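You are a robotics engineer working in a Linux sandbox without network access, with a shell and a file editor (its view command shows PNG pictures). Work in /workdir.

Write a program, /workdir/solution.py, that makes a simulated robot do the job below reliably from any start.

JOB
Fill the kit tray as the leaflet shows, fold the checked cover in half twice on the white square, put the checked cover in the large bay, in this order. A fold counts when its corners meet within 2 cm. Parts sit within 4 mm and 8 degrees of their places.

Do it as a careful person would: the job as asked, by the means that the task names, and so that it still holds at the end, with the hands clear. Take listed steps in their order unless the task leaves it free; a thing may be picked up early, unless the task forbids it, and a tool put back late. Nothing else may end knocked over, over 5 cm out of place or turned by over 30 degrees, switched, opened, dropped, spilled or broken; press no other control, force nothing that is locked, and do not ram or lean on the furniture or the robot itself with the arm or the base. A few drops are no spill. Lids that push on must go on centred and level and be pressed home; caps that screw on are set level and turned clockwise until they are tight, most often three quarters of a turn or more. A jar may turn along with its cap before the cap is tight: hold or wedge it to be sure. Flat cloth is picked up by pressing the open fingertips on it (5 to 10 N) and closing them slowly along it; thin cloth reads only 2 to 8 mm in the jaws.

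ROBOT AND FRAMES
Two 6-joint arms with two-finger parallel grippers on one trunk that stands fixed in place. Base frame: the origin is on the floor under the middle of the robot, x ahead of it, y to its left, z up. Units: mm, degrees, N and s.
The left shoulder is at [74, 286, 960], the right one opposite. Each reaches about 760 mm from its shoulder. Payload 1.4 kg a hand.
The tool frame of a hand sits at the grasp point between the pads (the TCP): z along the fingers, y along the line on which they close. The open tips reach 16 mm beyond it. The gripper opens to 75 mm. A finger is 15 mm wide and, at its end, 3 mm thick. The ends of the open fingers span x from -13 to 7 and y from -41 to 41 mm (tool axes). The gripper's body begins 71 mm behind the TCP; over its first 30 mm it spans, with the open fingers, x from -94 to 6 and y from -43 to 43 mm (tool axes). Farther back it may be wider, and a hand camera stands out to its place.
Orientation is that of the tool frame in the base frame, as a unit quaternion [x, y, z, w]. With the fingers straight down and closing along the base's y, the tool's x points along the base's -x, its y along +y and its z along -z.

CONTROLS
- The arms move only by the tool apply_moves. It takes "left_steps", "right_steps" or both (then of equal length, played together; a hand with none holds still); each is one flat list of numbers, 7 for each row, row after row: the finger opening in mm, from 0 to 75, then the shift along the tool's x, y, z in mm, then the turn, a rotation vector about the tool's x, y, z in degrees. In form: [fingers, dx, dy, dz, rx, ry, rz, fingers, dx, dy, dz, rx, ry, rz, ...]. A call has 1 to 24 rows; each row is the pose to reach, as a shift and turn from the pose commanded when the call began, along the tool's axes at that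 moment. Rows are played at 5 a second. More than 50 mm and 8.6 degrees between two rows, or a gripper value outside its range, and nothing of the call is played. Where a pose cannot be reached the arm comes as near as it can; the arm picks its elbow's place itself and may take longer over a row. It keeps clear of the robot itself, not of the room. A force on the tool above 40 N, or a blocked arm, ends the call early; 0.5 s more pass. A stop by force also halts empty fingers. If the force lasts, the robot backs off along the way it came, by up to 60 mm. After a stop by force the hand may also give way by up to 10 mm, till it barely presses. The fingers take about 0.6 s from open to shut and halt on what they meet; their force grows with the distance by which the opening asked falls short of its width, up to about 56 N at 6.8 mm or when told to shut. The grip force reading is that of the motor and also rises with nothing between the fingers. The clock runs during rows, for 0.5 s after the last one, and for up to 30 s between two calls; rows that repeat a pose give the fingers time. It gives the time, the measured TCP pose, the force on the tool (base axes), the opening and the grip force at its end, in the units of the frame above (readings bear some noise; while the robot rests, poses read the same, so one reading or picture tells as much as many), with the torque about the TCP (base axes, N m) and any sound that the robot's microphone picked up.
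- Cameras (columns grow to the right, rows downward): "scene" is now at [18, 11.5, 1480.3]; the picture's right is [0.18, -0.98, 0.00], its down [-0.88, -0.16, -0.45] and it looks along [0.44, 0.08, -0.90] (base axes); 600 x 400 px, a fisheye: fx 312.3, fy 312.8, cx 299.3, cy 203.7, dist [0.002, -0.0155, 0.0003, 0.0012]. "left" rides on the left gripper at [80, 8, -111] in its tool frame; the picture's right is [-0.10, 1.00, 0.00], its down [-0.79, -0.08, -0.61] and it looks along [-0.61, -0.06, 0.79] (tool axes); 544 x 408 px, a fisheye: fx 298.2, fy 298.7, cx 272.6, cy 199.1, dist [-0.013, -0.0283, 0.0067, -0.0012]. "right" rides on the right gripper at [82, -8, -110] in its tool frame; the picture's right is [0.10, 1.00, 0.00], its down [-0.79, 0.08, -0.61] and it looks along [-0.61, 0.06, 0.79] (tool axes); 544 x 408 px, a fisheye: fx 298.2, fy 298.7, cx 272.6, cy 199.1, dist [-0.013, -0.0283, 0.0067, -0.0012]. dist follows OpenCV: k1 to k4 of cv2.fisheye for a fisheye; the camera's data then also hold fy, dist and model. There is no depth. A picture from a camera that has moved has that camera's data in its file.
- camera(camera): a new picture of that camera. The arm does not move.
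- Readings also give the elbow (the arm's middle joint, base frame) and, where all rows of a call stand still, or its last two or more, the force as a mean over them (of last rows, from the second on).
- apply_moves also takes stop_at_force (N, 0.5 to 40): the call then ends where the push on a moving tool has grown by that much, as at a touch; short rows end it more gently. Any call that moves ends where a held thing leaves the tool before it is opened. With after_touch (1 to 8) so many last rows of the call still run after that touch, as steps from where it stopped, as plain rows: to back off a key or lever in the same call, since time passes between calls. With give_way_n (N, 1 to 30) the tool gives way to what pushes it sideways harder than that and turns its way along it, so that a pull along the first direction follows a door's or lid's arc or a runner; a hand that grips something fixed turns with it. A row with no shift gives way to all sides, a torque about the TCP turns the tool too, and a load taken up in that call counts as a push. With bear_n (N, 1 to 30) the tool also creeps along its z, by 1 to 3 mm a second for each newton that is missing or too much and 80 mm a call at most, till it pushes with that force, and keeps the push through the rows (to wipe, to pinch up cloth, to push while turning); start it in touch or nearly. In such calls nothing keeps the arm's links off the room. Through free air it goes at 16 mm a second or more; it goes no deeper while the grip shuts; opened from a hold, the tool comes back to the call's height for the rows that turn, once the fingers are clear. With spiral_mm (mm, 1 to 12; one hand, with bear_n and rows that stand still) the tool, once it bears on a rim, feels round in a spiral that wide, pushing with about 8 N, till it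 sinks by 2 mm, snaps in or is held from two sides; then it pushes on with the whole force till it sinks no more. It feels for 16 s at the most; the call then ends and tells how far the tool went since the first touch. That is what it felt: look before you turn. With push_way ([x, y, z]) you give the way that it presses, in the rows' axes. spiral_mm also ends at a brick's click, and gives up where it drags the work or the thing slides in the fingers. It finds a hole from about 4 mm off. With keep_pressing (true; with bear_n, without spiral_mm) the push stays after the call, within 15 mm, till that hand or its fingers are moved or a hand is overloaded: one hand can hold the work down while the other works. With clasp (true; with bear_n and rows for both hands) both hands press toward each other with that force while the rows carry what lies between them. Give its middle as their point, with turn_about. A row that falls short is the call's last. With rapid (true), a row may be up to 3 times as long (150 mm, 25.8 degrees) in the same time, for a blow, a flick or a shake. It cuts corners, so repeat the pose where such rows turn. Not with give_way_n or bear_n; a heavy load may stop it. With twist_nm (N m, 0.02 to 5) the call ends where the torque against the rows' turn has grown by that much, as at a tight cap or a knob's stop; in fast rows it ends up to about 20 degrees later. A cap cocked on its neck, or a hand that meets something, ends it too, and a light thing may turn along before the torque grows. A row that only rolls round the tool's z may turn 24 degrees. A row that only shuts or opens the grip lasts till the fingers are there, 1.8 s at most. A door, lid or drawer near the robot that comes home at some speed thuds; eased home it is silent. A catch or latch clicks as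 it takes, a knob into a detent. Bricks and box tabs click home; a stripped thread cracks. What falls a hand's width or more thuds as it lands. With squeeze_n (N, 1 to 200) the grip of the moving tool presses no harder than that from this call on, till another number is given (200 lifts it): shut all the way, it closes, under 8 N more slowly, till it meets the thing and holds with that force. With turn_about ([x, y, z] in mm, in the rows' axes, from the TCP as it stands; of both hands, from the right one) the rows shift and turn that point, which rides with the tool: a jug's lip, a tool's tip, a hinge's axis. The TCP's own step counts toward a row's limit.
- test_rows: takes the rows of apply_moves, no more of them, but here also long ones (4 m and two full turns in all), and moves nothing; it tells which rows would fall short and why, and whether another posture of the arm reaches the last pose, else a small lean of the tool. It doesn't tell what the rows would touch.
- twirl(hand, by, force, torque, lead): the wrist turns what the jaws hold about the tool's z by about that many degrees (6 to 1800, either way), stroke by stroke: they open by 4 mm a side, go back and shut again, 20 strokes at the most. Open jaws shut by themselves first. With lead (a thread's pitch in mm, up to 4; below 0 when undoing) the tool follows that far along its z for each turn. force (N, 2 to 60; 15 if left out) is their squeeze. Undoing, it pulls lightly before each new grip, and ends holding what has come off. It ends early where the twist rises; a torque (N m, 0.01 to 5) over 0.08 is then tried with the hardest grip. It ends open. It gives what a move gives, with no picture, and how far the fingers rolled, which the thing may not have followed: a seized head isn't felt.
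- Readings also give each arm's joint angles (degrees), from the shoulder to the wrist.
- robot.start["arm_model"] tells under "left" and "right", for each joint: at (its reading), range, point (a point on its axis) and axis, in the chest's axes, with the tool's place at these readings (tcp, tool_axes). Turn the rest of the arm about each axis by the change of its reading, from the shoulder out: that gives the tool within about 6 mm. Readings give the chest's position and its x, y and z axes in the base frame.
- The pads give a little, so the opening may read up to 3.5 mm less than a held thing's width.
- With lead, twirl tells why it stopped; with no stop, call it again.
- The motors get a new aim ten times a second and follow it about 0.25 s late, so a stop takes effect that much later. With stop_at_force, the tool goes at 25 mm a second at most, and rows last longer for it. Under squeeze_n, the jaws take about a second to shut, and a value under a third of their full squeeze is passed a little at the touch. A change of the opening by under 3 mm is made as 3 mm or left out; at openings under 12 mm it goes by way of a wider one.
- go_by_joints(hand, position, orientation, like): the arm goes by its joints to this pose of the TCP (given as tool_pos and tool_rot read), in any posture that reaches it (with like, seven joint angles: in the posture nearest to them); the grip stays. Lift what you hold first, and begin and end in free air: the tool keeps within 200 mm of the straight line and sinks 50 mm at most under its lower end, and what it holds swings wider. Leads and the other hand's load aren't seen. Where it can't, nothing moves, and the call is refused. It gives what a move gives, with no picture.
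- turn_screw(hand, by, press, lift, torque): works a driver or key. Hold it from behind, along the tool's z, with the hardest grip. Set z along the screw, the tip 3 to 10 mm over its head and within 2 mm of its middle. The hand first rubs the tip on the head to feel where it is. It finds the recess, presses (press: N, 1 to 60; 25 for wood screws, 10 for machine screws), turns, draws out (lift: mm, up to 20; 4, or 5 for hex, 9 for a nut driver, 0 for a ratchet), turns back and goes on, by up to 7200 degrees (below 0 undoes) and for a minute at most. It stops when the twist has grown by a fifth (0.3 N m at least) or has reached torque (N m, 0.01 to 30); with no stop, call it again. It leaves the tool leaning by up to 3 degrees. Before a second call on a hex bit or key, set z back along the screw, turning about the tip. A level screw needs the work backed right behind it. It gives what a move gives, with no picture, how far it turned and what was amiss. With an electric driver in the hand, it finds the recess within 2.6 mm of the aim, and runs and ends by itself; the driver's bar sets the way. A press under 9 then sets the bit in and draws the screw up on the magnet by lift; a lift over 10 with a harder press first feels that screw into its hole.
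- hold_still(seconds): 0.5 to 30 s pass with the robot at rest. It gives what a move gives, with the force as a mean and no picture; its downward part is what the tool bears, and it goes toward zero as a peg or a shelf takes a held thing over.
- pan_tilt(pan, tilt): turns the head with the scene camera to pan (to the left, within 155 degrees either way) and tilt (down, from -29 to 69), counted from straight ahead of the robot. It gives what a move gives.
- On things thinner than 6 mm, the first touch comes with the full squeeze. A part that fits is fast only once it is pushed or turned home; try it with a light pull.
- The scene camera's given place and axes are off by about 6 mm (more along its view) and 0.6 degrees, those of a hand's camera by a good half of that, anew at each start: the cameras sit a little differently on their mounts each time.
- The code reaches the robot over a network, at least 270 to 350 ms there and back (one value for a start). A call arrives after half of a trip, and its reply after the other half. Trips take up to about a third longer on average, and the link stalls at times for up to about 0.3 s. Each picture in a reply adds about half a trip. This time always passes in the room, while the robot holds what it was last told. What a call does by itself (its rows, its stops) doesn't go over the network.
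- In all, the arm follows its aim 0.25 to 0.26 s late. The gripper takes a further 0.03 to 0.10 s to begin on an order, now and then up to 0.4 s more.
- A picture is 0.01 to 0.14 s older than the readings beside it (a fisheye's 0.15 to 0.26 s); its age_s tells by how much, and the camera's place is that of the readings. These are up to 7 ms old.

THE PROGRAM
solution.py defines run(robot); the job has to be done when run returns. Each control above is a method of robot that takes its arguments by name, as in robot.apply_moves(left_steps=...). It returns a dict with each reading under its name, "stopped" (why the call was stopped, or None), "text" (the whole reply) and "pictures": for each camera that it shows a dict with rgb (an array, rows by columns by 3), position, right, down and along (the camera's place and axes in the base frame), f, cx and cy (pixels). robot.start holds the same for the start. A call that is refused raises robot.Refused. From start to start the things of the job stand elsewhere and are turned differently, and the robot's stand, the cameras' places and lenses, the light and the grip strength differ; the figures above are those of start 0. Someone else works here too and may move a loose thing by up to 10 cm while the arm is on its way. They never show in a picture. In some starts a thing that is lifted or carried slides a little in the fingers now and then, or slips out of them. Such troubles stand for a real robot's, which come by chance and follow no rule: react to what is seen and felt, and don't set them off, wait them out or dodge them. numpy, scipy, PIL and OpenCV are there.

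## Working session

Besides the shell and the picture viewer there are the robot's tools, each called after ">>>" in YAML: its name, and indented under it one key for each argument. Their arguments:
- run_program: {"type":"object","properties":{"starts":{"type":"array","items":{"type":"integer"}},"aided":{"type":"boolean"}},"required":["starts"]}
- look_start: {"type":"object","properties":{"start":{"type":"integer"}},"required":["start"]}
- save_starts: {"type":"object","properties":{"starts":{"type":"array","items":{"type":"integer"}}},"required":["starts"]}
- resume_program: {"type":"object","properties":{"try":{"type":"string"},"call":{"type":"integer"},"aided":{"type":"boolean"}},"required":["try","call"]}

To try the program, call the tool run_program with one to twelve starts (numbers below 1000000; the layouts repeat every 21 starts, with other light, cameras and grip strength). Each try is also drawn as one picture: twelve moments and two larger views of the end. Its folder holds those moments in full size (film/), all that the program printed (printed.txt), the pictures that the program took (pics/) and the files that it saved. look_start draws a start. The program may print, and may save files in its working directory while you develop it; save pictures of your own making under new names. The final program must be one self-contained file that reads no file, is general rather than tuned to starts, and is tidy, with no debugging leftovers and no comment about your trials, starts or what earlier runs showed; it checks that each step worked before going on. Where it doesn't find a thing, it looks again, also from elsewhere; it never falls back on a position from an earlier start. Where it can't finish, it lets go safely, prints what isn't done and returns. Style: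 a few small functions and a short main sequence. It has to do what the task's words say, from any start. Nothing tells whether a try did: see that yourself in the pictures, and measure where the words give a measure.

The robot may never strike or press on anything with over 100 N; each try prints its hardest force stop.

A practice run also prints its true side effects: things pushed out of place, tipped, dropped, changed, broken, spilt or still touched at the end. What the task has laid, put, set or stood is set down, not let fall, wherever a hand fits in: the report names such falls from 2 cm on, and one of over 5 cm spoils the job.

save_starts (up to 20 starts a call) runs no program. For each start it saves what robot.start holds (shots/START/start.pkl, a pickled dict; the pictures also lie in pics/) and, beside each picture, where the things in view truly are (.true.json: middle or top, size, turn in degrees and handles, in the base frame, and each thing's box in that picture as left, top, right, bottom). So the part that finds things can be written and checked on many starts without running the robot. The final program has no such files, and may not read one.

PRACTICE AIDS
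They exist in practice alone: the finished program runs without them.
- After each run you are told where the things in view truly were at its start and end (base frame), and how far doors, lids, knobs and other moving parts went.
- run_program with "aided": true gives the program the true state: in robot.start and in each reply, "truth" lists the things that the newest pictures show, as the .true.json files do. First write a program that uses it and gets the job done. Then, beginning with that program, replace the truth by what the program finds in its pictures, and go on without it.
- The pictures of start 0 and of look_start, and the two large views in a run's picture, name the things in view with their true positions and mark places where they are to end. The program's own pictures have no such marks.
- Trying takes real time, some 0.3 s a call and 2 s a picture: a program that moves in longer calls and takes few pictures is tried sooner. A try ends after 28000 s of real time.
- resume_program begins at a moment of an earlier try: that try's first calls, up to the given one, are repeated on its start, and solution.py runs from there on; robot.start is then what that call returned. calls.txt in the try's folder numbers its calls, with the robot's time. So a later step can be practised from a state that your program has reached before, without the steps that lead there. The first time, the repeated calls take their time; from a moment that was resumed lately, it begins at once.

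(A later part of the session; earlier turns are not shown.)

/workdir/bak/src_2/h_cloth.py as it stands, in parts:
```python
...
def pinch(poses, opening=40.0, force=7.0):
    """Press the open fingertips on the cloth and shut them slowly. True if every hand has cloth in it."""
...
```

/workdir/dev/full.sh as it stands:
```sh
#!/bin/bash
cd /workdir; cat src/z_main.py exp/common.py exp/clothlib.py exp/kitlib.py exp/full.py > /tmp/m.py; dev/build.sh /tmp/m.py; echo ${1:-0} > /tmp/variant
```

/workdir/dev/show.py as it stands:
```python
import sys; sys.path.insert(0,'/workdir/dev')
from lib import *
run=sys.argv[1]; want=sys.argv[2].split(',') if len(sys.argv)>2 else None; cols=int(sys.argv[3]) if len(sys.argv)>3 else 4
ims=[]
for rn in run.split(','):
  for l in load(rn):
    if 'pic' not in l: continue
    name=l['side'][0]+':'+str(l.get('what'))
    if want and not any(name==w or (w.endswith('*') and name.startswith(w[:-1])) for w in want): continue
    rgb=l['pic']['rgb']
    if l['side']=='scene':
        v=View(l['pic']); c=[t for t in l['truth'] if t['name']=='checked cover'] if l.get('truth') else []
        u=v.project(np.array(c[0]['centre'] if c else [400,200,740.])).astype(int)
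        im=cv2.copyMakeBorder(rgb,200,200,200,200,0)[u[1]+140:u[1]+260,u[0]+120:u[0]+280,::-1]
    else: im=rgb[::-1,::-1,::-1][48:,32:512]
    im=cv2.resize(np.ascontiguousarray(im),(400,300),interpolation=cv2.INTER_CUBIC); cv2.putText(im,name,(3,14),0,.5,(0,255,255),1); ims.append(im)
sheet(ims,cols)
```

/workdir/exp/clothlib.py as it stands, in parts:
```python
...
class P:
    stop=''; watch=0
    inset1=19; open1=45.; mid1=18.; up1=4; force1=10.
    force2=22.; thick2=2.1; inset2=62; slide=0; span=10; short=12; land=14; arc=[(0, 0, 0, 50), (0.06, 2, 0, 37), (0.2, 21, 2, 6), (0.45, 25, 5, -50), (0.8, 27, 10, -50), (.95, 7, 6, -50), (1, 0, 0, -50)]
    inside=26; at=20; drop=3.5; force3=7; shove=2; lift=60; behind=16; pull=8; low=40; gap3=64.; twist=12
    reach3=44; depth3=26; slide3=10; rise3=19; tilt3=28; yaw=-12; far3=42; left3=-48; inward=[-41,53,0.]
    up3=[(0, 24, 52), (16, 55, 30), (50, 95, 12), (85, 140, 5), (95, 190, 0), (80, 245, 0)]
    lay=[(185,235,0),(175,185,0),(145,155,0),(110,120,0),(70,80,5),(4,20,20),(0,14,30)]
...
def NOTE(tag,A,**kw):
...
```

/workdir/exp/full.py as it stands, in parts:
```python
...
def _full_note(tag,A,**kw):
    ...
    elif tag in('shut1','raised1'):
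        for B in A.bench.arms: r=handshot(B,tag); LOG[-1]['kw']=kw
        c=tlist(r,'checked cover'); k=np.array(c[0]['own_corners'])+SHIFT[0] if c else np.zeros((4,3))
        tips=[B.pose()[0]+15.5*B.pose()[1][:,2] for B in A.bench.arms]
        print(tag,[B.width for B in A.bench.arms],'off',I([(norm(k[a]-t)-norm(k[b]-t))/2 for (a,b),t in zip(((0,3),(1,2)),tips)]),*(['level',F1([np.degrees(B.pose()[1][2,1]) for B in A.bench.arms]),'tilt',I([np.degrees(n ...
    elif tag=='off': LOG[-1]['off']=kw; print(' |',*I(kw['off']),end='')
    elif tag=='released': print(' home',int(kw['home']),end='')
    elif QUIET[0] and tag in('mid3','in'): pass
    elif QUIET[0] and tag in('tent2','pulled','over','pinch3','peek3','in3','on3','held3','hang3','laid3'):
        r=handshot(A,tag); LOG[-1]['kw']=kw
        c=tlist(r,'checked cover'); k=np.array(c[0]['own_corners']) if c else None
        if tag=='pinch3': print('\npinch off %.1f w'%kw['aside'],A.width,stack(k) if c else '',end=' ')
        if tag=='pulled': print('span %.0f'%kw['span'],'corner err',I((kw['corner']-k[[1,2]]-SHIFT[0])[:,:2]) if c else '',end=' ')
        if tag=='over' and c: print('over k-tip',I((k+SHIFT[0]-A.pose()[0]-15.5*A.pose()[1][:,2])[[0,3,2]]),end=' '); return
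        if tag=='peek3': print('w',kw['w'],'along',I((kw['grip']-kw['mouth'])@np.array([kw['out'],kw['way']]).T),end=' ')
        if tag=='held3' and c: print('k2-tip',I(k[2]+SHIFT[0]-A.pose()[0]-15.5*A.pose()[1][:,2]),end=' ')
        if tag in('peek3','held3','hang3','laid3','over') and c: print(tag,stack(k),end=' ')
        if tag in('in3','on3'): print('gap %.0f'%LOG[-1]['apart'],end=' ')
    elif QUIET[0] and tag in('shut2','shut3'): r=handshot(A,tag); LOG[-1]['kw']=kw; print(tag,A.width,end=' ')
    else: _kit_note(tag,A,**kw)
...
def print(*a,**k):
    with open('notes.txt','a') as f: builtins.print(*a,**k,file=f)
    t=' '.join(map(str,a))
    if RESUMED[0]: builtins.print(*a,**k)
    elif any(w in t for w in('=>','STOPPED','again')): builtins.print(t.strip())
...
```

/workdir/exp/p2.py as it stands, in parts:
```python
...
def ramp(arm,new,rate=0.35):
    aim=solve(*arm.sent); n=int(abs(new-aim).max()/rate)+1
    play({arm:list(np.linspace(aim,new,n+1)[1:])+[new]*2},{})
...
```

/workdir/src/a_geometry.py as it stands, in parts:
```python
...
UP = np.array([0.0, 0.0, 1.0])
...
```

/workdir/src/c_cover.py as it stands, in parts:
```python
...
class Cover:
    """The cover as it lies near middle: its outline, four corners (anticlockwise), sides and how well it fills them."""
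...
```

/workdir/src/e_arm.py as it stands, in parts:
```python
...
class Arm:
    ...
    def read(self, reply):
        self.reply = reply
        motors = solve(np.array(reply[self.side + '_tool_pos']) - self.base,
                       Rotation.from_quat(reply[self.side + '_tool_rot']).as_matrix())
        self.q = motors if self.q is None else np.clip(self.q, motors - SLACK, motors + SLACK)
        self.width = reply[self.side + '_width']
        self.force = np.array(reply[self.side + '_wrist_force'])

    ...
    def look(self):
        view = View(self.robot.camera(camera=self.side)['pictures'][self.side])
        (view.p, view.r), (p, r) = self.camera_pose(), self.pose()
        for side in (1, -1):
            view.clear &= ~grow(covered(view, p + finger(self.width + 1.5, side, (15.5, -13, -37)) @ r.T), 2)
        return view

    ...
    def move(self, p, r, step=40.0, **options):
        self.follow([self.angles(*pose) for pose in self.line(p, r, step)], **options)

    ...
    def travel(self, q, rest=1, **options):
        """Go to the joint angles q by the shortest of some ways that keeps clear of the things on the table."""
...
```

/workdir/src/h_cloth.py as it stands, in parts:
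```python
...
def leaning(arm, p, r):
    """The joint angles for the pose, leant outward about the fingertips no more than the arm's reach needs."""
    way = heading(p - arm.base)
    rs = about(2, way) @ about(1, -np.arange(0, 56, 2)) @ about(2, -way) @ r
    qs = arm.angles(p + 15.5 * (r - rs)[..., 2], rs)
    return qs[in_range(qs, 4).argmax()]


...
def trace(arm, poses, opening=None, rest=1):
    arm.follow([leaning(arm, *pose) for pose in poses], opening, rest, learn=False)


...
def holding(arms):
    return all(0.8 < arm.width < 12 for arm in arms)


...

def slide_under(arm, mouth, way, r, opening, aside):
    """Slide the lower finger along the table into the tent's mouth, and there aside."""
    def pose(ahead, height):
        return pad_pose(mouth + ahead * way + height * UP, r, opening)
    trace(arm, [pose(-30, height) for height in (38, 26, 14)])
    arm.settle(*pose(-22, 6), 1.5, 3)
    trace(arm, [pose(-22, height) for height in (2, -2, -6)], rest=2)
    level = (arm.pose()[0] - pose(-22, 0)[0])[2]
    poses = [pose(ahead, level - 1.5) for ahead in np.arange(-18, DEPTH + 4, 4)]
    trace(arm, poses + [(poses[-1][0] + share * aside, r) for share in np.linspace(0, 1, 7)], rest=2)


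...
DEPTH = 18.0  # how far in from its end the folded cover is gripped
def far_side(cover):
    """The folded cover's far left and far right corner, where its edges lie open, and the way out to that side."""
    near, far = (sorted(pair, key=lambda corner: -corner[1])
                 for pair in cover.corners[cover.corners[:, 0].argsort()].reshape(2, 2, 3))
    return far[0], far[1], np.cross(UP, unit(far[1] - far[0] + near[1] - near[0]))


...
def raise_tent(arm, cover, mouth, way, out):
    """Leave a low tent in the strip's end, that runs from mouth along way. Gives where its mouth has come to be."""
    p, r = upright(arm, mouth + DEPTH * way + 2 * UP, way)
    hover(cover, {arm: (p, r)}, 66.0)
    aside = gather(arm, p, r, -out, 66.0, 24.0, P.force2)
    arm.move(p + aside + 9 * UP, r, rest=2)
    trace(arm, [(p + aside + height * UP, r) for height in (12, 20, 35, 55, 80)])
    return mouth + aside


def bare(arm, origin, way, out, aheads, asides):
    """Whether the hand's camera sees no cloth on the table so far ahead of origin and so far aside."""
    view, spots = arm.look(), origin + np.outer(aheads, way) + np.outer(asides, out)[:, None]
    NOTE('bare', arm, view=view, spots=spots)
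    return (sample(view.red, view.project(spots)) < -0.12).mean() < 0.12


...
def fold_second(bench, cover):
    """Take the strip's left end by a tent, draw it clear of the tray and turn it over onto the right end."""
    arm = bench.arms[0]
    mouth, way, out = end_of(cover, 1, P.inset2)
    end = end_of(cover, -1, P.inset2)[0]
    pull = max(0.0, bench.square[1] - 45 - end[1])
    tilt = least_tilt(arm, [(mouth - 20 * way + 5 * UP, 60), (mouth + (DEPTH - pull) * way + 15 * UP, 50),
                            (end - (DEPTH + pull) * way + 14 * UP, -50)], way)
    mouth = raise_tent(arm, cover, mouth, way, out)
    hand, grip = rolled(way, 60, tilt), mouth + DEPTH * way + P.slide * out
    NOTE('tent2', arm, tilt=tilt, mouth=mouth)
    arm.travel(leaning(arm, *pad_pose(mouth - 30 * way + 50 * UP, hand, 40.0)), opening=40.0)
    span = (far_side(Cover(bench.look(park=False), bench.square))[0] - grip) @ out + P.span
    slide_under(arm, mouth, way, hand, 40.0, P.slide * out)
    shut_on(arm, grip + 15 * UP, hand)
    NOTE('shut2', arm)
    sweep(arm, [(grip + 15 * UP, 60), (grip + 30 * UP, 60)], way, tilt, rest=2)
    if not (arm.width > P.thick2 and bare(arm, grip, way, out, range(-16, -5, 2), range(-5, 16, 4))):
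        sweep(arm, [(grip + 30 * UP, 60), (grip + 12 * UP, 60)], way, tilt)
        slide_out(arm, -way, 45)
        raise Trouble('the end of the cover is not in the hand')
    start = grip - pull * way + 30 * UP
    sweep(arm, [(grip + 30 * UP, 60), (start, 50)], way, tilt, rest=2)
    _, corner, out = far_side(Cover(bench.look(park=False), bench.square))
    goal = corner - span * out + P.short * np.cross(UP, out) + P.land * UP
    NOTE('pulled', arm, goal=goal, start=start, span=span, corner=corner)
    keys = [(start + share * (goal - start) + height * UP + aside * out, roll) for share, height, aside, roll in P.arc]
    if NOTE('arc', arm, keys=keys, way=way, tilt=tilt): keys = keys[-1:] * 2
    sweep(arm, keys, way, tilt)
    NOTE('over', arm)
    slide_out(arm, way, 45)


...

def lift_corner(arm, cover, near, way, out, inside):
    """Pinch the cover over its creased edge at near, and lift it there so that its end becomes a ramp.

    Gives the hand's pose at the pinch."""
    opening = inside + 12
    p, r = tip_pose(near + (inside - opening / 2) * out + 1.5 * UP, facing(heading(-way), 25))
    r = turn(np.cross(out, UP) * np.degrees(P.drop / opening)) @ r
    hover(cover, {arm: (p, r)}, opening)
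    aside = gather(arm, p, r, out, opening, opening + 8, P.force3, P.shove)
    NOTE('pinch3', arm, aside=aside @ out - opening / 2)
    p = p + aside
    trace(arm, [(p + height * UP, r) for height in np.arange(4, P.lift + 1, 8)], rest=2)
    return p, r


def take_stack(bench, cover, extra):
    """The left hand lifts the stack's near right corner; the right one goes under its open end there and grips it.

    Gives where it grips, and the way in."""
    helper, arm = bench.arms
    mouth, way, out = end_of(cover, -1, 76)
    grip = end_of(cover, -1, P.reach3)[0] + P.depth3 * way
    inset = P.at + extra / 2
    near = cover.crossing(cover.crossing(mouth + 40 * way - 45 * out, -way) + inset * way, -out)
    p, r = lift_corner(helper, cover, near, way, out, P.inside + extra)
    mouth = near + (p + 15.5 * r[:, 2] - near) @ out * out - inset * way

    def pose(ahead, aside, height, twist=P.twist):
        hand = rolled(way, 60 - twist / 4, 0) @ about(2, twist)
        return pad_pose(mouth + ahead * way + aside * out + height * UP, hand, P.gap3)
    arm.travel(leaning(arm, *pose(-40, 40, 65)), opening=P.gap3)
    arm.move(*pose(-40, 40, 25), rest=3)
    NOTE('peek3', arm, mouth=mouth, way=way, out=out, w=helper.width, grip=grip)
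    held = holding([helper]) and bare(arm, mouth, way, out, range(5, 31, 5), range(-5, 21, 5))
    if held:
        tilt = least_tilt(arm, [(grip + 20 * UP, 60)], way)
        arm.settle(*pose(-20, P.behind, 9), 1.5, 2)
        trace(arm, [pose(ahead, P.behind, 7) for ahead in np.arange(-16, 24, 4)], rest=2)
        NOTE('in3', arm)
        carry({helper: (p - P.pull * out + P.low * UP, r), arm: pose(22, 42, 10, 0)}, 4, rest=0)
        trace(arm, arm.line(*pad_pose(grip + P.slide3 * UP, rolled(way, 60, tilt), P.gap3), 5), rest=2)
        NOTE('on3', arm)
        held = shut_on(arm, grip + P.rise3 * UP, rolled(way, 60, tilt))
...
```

View /workdir/m.png

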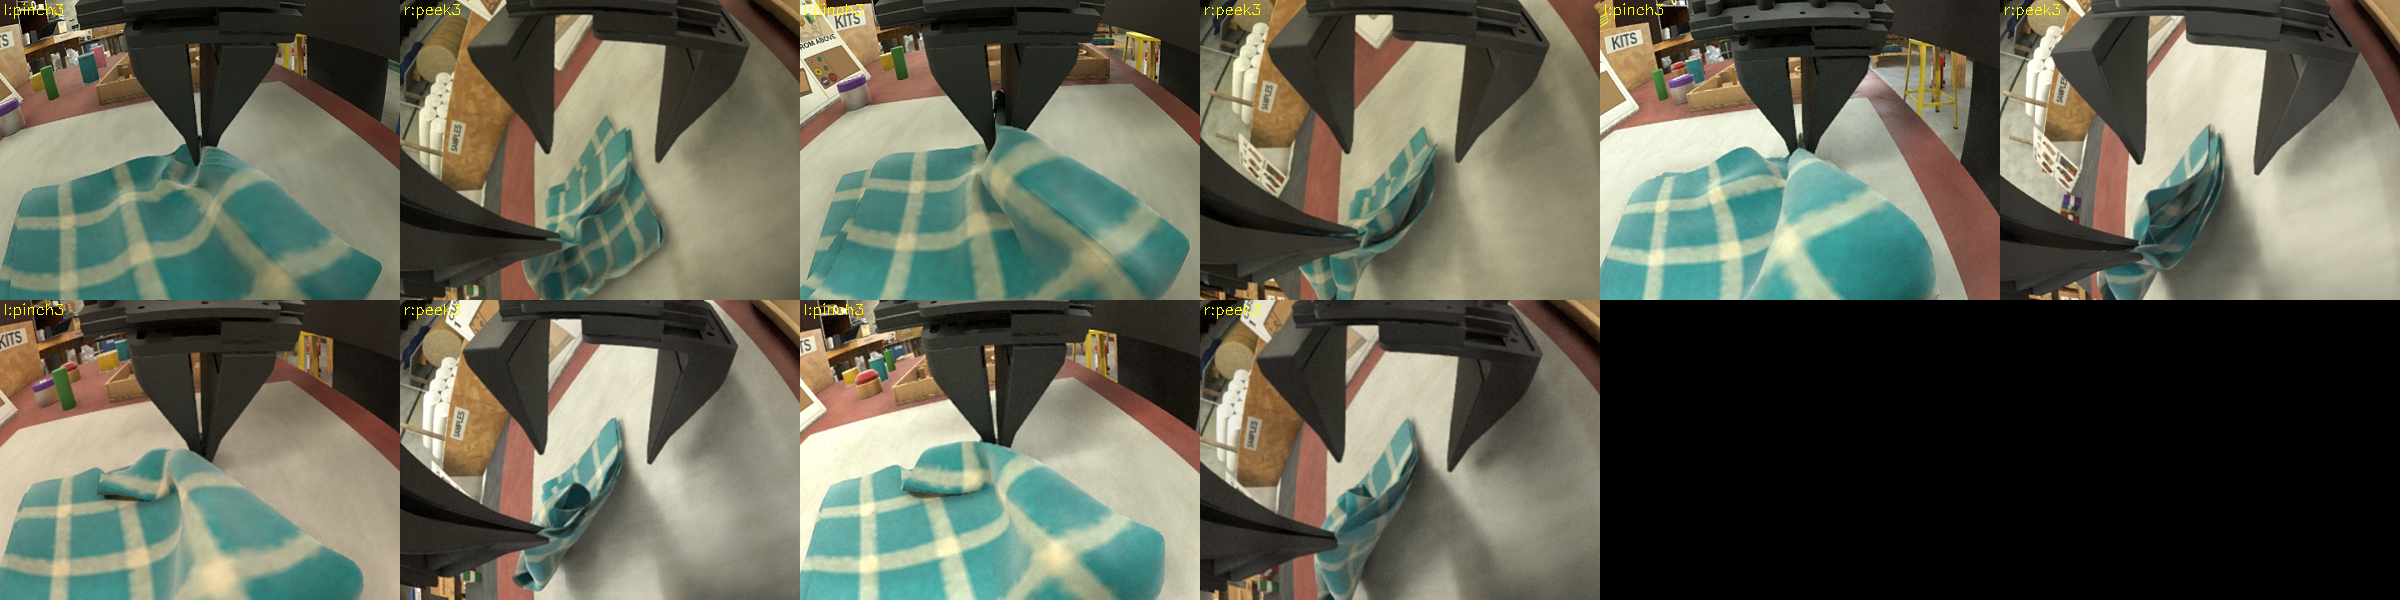

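```bash
cd /workdir; for d in runs/158_start*; do echo "== ${d#runs/}"; grep '^cover [12]' $d/notes.txt | sed 's/\], \[/|/g; s/[][]//g; s/, /,/g; s/Looking again.*/MISS/; s/over k-tip.*//' | cut -c1-150; done; python3 dev/show.py 158_start27,158_start26,158_start28,158_start35 'l:tent2,l:shut2' 6
```

```text
== 158_start24
cover 1 148,307 0.90 -23,21 5,3|-4,3  strip@131shut2 2.7 bare 0.00 0.07 span 68 corner err 1,1|-3,3 
cover 2 155,155 0.87 -21,29 -4,2|-9,-7|-8,-7 max 12 top 33 open 0.27 
== 158_start25
cover 1 150,305 0.89 -104,24 7,3|-5,1  strip@127shut2 2.3 bare 0.00 0.01 span 72 corner err 7,2|2,2 
cover 2 155,156 0.86 -104,24 -5,1|-7,-6|-8,-8 max 11 top 31 open 0.27 
== 158_start26
cover 1 151,308 0.90 -77,16 0,4|-3,4  strip@115shut2 2.5 bare 0.00 -0.01 span 68 corner err 1,-2|-3,1 
cover 2 155,160 0.87 -69,28 -3,3|-4,-7|-2,-9 max 19 top 27 open 0.25 
== 158_start27
cover 1 151,304 0.91 -74,24 3,3|-6,2  strip@113shut2 1.6 MISS
cover 1 152,301 0.90 -78,25 3,4|-6,1  strip@138shut2 1.8 MISS
cover 1 152,300 0.90 -82,26 0,3|-6,1  strip@165shut2 2.4 bare 0.00 -0.02 span 63 corner err 8,2|2,1 
cover 2 152,156 0.91 -77,16 -6,-1|7,8|2,-1 max 16 top 30 open 0.27 
== 158_start28
cover 1 150,307 0.89 -15,-9 5,2|-4,1  strip@114shut2 2.5 bare 0.00 0.07 span 70 corner err 6,0|2,1 
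cover 2 154,157 0.89 -19,22 -5,1|-3,2|-4,-2 max 5 top 34 open 0.28 
== 158_start31
cover 1 148,307 0.89 -27,24 5,3|-3,3  strip@116shut2 2.9 bare 0.00 0.01 span 67 corner err -1,0|-4,2 
cover 2 152,157 0.88 -30,28 -3,2|-8,-8|-8,-6 max 12 top 32 open 0.27 
== 158_start33
cover 1 147,306 0.91 -4,24 5,3|-3,2  strip@113shut2 2.6 bare 0.00 -0.01 span 69 corner err 2,0|-2,2 
cover 2 155,156 0.88 -17,27 -4,2|-9,-1|-10,-5 max 11 top 31 open 0.27 
== 158_start34
cover 1 166,327 0.85 -20,34 -61,34|-5,35  strip@117shut2 0.0 MISS
cover 1 168,301 0.88 -22,24 -46,4|-8,32  strip@143shut2 1.6 MISS
cover 1 168,302 0.88 -27,25 -39,-6|-10,30  strip@170shut2 2.9 bare 0.00 0.04 span 74 corner err 10,-23|-4,2 
cover 2 148,172 0.85 -19,17 -10,30|-37,-1|-37,39 max 54 top 28 open 0.30 
== 158_start35
cover 1 148,309 0.89 -12,21 5,3|-4,3  strip@115shut2 1.6 MISS
cover 1 148,305 0.89 -15,25 5,2|-4,2  strip@142shut2 2.0 MISS
cover 1 149,303 0.89 -20,25 0,2|-4,2  strip@167shut2 3.2 bare 0.00 0.10 span 62 corner err -1,5|-5,5 
cover 2 153,160 0.87 -14,25 -5,1|4,-5|1,-6 max 11 top 34 open 0.27 
== 158_start36
cover 1 149,308 0.89 -25,-6 7,4|-4,5  strip@114shut2 2.7 bare 0.00 -0.00 span 69 corner err 2,0|-2,2 
cover 2 152,160 0.86 -28,24 -4,2|-2,-2|-6,-3 max 7 top 34 open 0.27 
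== 158_start37
cover 1 149,308 0.90 -26,23 5,2|-5,2  strip@112shut2 2.5 bare 0.00 0.04 span 73 corner err 5,2|0,3 
cover 2 152,160 0.87 -25,27 -5,1|-6,-6|-5,-5 max 9 top 32 open 0.27 
== 158_start39
cover 1 147,306 0.89 -29,24 3,5|-3,4  strip@113shut2 3.0 bare 0.00 0.06 span 65 corner err 0,0|-3,3 
cover 2 154,155 0.87 -28,28 -2,4|-4,-3|-3,-2 max 8 top 31 open 0.27 
```

View /workdir/m.png

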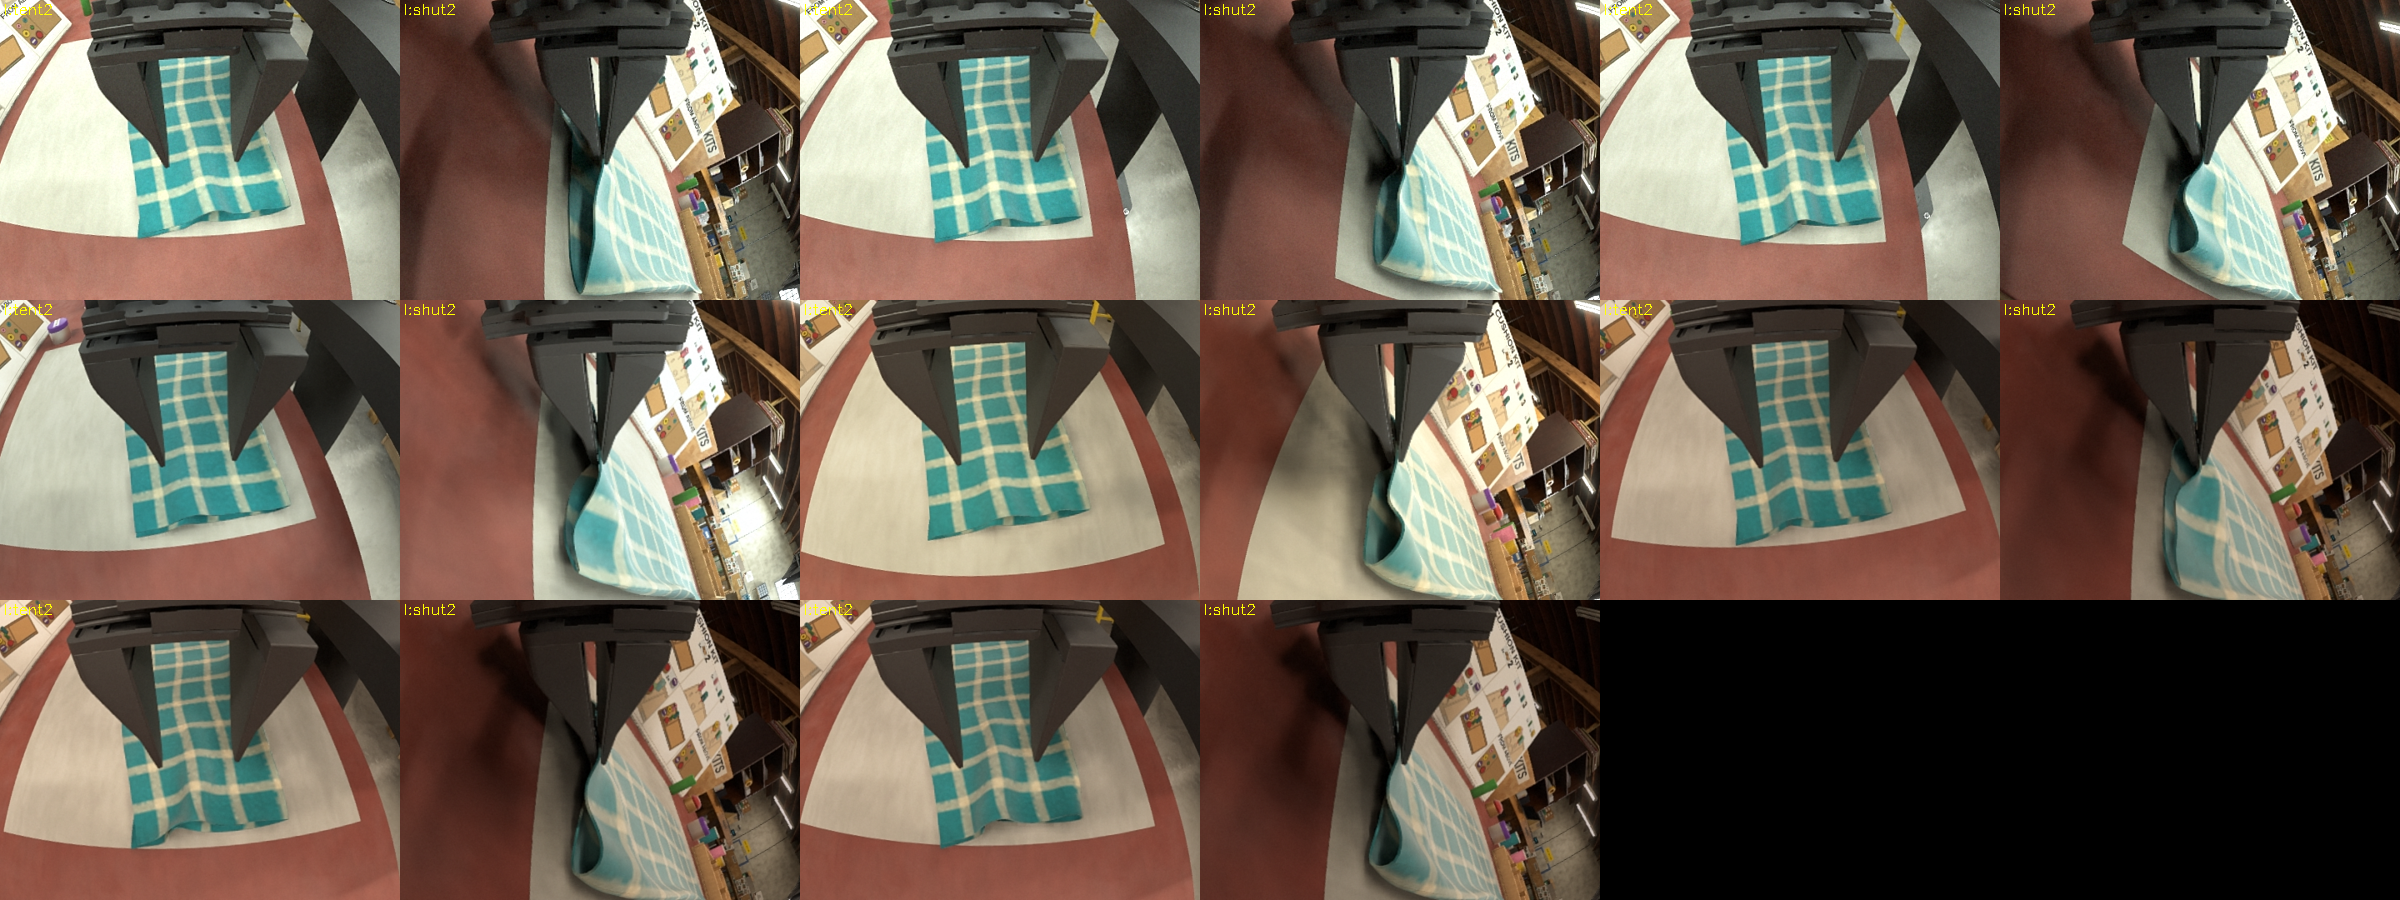

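```bash
cd /workdir; python3 - <<'E'
import re
s=open('src/h_cloth.py').read()
s=s.replace('''def slide_under(arm, mouth, way, r, opening, aside):
    """Slide the lower finger along the table into the tent's mouth, and there aside."""''','''def slide_under(arm, mouth, way, r, opening):
    """Slide the lower finger along the table into the tent's mouth."""''')
s=s.replace('''    poses = [pose(ahead, level - 1.5) for ahead in np.arange(-18, DEPTH + 4, 4)]
    trace(arm, poses + [(poses[-1][0] + share * aside, r) for share in np.linspace(0, 1, 7)], rest=2)
''','''    trace(arm, [pose(ahead, level - 1.5) for ahead in np.arange(-18, DEPTH + 4, 4)], rest=4)
''')
s=s.replace("mouth + DEPTH * way + P.slide * out","mouth + DEPTH * way")
s=s.replace('''    span = (far_side(Cover(bench.look(park=False), bench.square))[0] - grip) @ out + P.span
    slide_under(arm, mouth, way, hand, 40.0, P.slide * out)''','''    slide_under(arm, mouth, way, hand, 40.0)''')
s=s.replace("goal = corner - span * out","goal = corner - P.span * out").replace("span=span, corner","span=P.span, corner")
s=s.replace('''def lift_corner(arm, cover, near, way, out, inside):
    """Pinch the cover over its creased edge at near, and lift it there so that its end becomes a ramp.

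    Gives the hand's pose at the pinch."""''','''def pinch_edge(arm, cover, near, way, out, inside):
    """Pinch the cover over its creased edge at near. Gives the hand's pose at the pinch."""''')
s=s.replace('''    p = p + aside
    trace(arm, [(p + height * UP, r) for height in np.arange(4, P.lift + 1, 8)], rest=2)
    return p, r
''','''    return p + aside, r
''')
s=s.replace("p, r = lift_corner(helper","p, r = pinch_edge(helper")
s=s.replace('''    arm.travel(leaning(arm, *pose(-40, 40, 65)), opening=P.gap3)
    arm.move(*pose(-40, 40, 25), rest=3)
    NOTE('peek3', arm, mouth=mouth, way=way, out=out, w=helper.width, grip=grip)
    held = holding([helper]) and bare(arm, mouth, way, out, range(5, 31, 5), range(-5, 21, 5))
''','''    trace(helper, [(p + height * UP, r) for height in np.linspace(4, P.first, 4)], rest=2)
    arm.travel(leaning(arm, *pose(-40, 40, 65)), opening=P.gap3)
    arm.move(*pose(-40, 40, 25), rest=3)
    NOTE('low3', arm, mouth=mouth, way=way, out=out, w=helper.width, grip=grip)
    held = holding([helper]) and bare(arm, mouth, way, out, *P.lowspots)
    if held or P.always:
        trace(helper, [(p + height * UP, r) for height in np.linspace(P.first + 4, P.lift, 5)], rest=2)
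        NOTE('peek3', arm, mouth=mouth, way=way, out=out, w=helper.width, grip=grip)
        held = holding([helper]) and bare(arm, mouth, way, out, range(5, 31, 5), range(-5, 21, 5))
''')
open('src/h_cloth.py','w').write(s)
s=open('exp/clothlib.py').read()
s=s.replace("thick2=2.1; inset2=62; slide=0; span=10","thick2=1.9; inset2=62; span=65").replace("twist=12","twist=12; first=24; always=1; lowspots=(range(0,21,4),range(-14,3,4))")
s=s.replace("yaw=-12; far3=42; left3=-48","yaw=-22; far3=30; left3=-50")
open('exp/clothlib.py','w').write(s)
s=open('exp/full.py').read()
s=s.replace("'pinch3','peek3'","'pinch3','low3','peek3'").replace("if tag in('peek3','held3'","if tag in('low3','peek3','held3'").replace("if tag in('in3','on3'): print('gap","if tag in('low3','in3','on3'): print('gap")
open('exp/full.py','w').write(s)
E
grep -h '^=>' runs/158_*/notes.txt | sed 's/.*in bay//'; grep -o 'folded@[0-9]*' runs/158_*/notes.txt
echo "[('158_start33','folded',4,{}),('158_start24','folded',4,{}),('158_start27','folded',4,{})]" > /tmp/resume; dev/full.sh
```

```text
 [[80, 73, 11], [-67, 40, 10], [-43, -93, 18], [95, -69, 16]]
 [[81, 63, 8], [-67, 43, 11], [-41, -90, 32], [89, -86, 1]]
 [[73, 68, 11], [-66, 32, 11], [-43, -94, 25], [94, -79, 5]]
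 [[65, 71, 2], [-83, 48, 17], [-48, -90, 2], [80, -63, 1]]
 [[84, 65, 1], [-64, 43, 17], [-9, -93, 1], [84, -88, 2]]
 [[64, 74, 7], [-77, 22, 22], [-27, -97, 27], [95, -69, 18]]
 [[72, 76, 5], [-79, 55, 17], [-74, -68, 19], [94, -56, 20]]
 [[73, 62, 10], [-75, 44, 13], [-64, -87, 16], [83, -86, 3]]
 [[71, 66, 2], [-75, 27, 18], [-14, -104, 29], [93, -79, 1]]
 [[70, 65, 12], [-72, 44, 13], [-64, -93, 15], [81, -79, 2]]
 [[65, 74, 7], [-80, 38, 2], [-48, -94, 24], [90, -72, 2]]
runs/158_start24/notes.txt:folded@164
runs/158_start25/notes.txt:folded@162
runs/158_start26/notes.txt:folded@148
runs/158_start27/notes.txt:folded@199
runs/158_start28/notes.txt:folded@148
runs/158_start31/notes.txt:folded@151
runs/158_start33/notes.txt:folded@147
runs/158_start34/notes.txt:folded@202
runs/158_start35/notes.txt:folded@199
runs/158_start36/notes.txt:folded@147
runs/158_start37/notes.txt:folded@146
runs/158_start39/notes.txt:folded@147
2071 solution.py
```

>>> resume_program:
  try: "158_start33"
  call: 147
  aided: true

```text
start 33: the program ran to its end; ended at 429 s after 48 calls; force stops 0; side effects: none; picture: runs/159_start33/film.png
truly, at the start (base frame, mm): thread spool middle [482.0, -73.0, 768.0], turned -90.0 degrees; thread spool middle [503.0, -225.0, 768.0], turned 7.0 degrees; braid reel middle [632.0, -142.0, 760.0], turned -75.0 degrees; needle tube middle [544.0, -22.0, 769.0], turned -77.0 degrees; button tin middle [561.0, 100.0, 760.0], turned -158.0 degrees; pincushion middle [397.0, -339.0, 763.0], turned 174.0 degrees; checked cover middle [375.0, 312.0, 741.0], its own corners [[264.0, 503.0, 741.0], [188.0, 211.0, 742.0], [480.0, 128.0, 741.0], [556.0, 421.0, 741.0]], 100% lying open; white square top [385.0, 290.0, 740.0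], turned -90.0 degrees; large bay top [325.0, -140.0, 745.0], turned -90.0 degrees; kit tray middle [325.0, -75.0, 758.0], turned -90.0 degrees
truly, at the end (base frame, mm): thread spool middle [482.0, -73.0, 768.0], turned -90.0 degrees; thread spool middle [503.0, -225.0, 768.0], turned 7.0 degrees; braid reel middle [632.0, -142.0, 760.0], turned -75.0 degrees; needle tube middle [544.0, -22.0, 769.0], turned -77.0 degrees; button tin middle [561.0, 100.0, 760.0], turned -158.0 degrees; pincushion middle [397.0, -339.0, 763.0], turned 174.0 degrees; checked cover middle [326.0, -149.0, 751.0], its own corners [[386.0, -222.0, 750.0], [405.0, -220.0, 746.0], [403.0, -223.0, 747.0], [383.0, -225.0, 749.0]], 27% lying open; white square top [385.0, 290.0, 740.0], turned -90.0 degrees; large bay top [325.0, -140.0, 745.0], turned -90.0 degrees

pinch off 1.2 w 3.5 [[-3, 2], [-7, -2], [-8, -5]] max 9 low3 [[-4, 2], [-13, -4], [-15, -7]] max 17 gap 27 bare 0.00 0.02 w 3.4 along [74, 36] peek3 [[-3, 2], [-14, -4], [-17, -7]] max 18 bare 0.00 0.02 gap 21 gap 12 bare 0.03 -0.01 k2-tip [47, -22, 8] held3 [[-1, 4], [-14, 0], [-16, -3]] max 20 shut3 3.8 hang3 [[7, -2], [-11, -4], [-13, -8]] max 21 laid3 [[3, -4], [-14, -3], [-17, -5]] max 21 
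=> [[2, 3], [-17, 1], [-20, -2]] max 23 top 47 open 0.27 in bay [[80, 61, 11], [-71, 62, 19], [-64, -89, 1], [78, -83, 2]]
calls 48
```

>>> resume_program:
  try: "158_start24"
  call: 164
  aided: true

```text
start 24: the program ran to its end; ended at 469 s after 48 calls; force stops 0; side effects: none; picture: runs/160_start24/film.png
truly, at the start (base frame, mm): thread spool middle [481.0, -314.0, 768.0], turned 117.0 degrees; thread spool middle [351.0, -341.0, 768.0], turned -93.0 degrees; braid reel middle [497.0, -222.0, 760.0], turned -147.0 degrees; needle tube middle [494.0, 17.0, 769.0], turned -82.0 degrees; button tin middle [566.0, -44.0, 760.0], turned 125.0 degrees; pincushion middle [588.0, -196.0, 763.0], turned -35.0 degrees; checked cover middle [403.0, 288.0, 741.0], its own corners [[196.0, 367.0, 741.0], [320.0, 92.0, 742.0], [599.0, 211.0, 741.0], [475.0, 487.0, 741.0]], 100% lying open; white square top [385.0, 240.0, 740.0], turned -90.0 degrees; large bay top [325.0, -190.0, 745.0], turned -90.0 degrees; kit tray middle [325.0, -125.0, 758.0], turned -90.0 degrees
truly, at the end (base frame, mm): thread spool middle [481.0, -314.0, 768.0], turned 117.0 degrees; thread spool middle [351.0, -341.0, 768.0], turned -93.0 degrees; braid reel middle [497.0, -222.0, 760.0], turned -147.0 degrees; needle tube middle [494.0, 17.0, 769.0], turned -82.0 degrees; button tin middle [566.0, -44.0, 760.0], turned 125.0 degrees; pincushion middle [588.0, -196.0, 763.0], turned -35.0 degrees; checked cover middle [333.0, -200.0, 751.0], its own corners [[397.0, -270.0, 750.0], [403.0, -272.0, 746.0], [404.0, -274.0, 747.0], [394.0, -276.0, 749.0]], 26% lying open; white square top [385.0, 240.0, 740.0], turned -90.0 degrees; large bay top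 [325.0, -190.0, 745.0], turned -90.0 degrees

pinch off 1.7 w 2.7 [[-4, 2], [-4, -6], [-8, -9]] max 12 low3 [[-4, 1], [-5, -7], [-8, -9]] max 12 gap 26 bare 0.00 0.01 w 2.5 along [73, 35] peek3 [[-4, 2], [-4, -5], [-7, -8]] max 11 bare 0.00 0.01 gap 23 gap 15 bare 0.00 0.01 k2-tip [51, -17, 7] held3 [[-3, 1], [-4, 3], [-6, 0]] max 10 shut3 4.1 hang3 [[1, -2], [-7, 3], [-10, -1]] max 11 laid3 [[-1, -2], [-5, 6], [-9, 3]] max 12 
=> [[-1, 2], [-7, 4], [-10, -2]] max 10 top 41 open 0.26 in bay [[81, 62, 10], [-70, 51, 3], [-58, -93, 8], [79, -84, 2]]
calls 48
```

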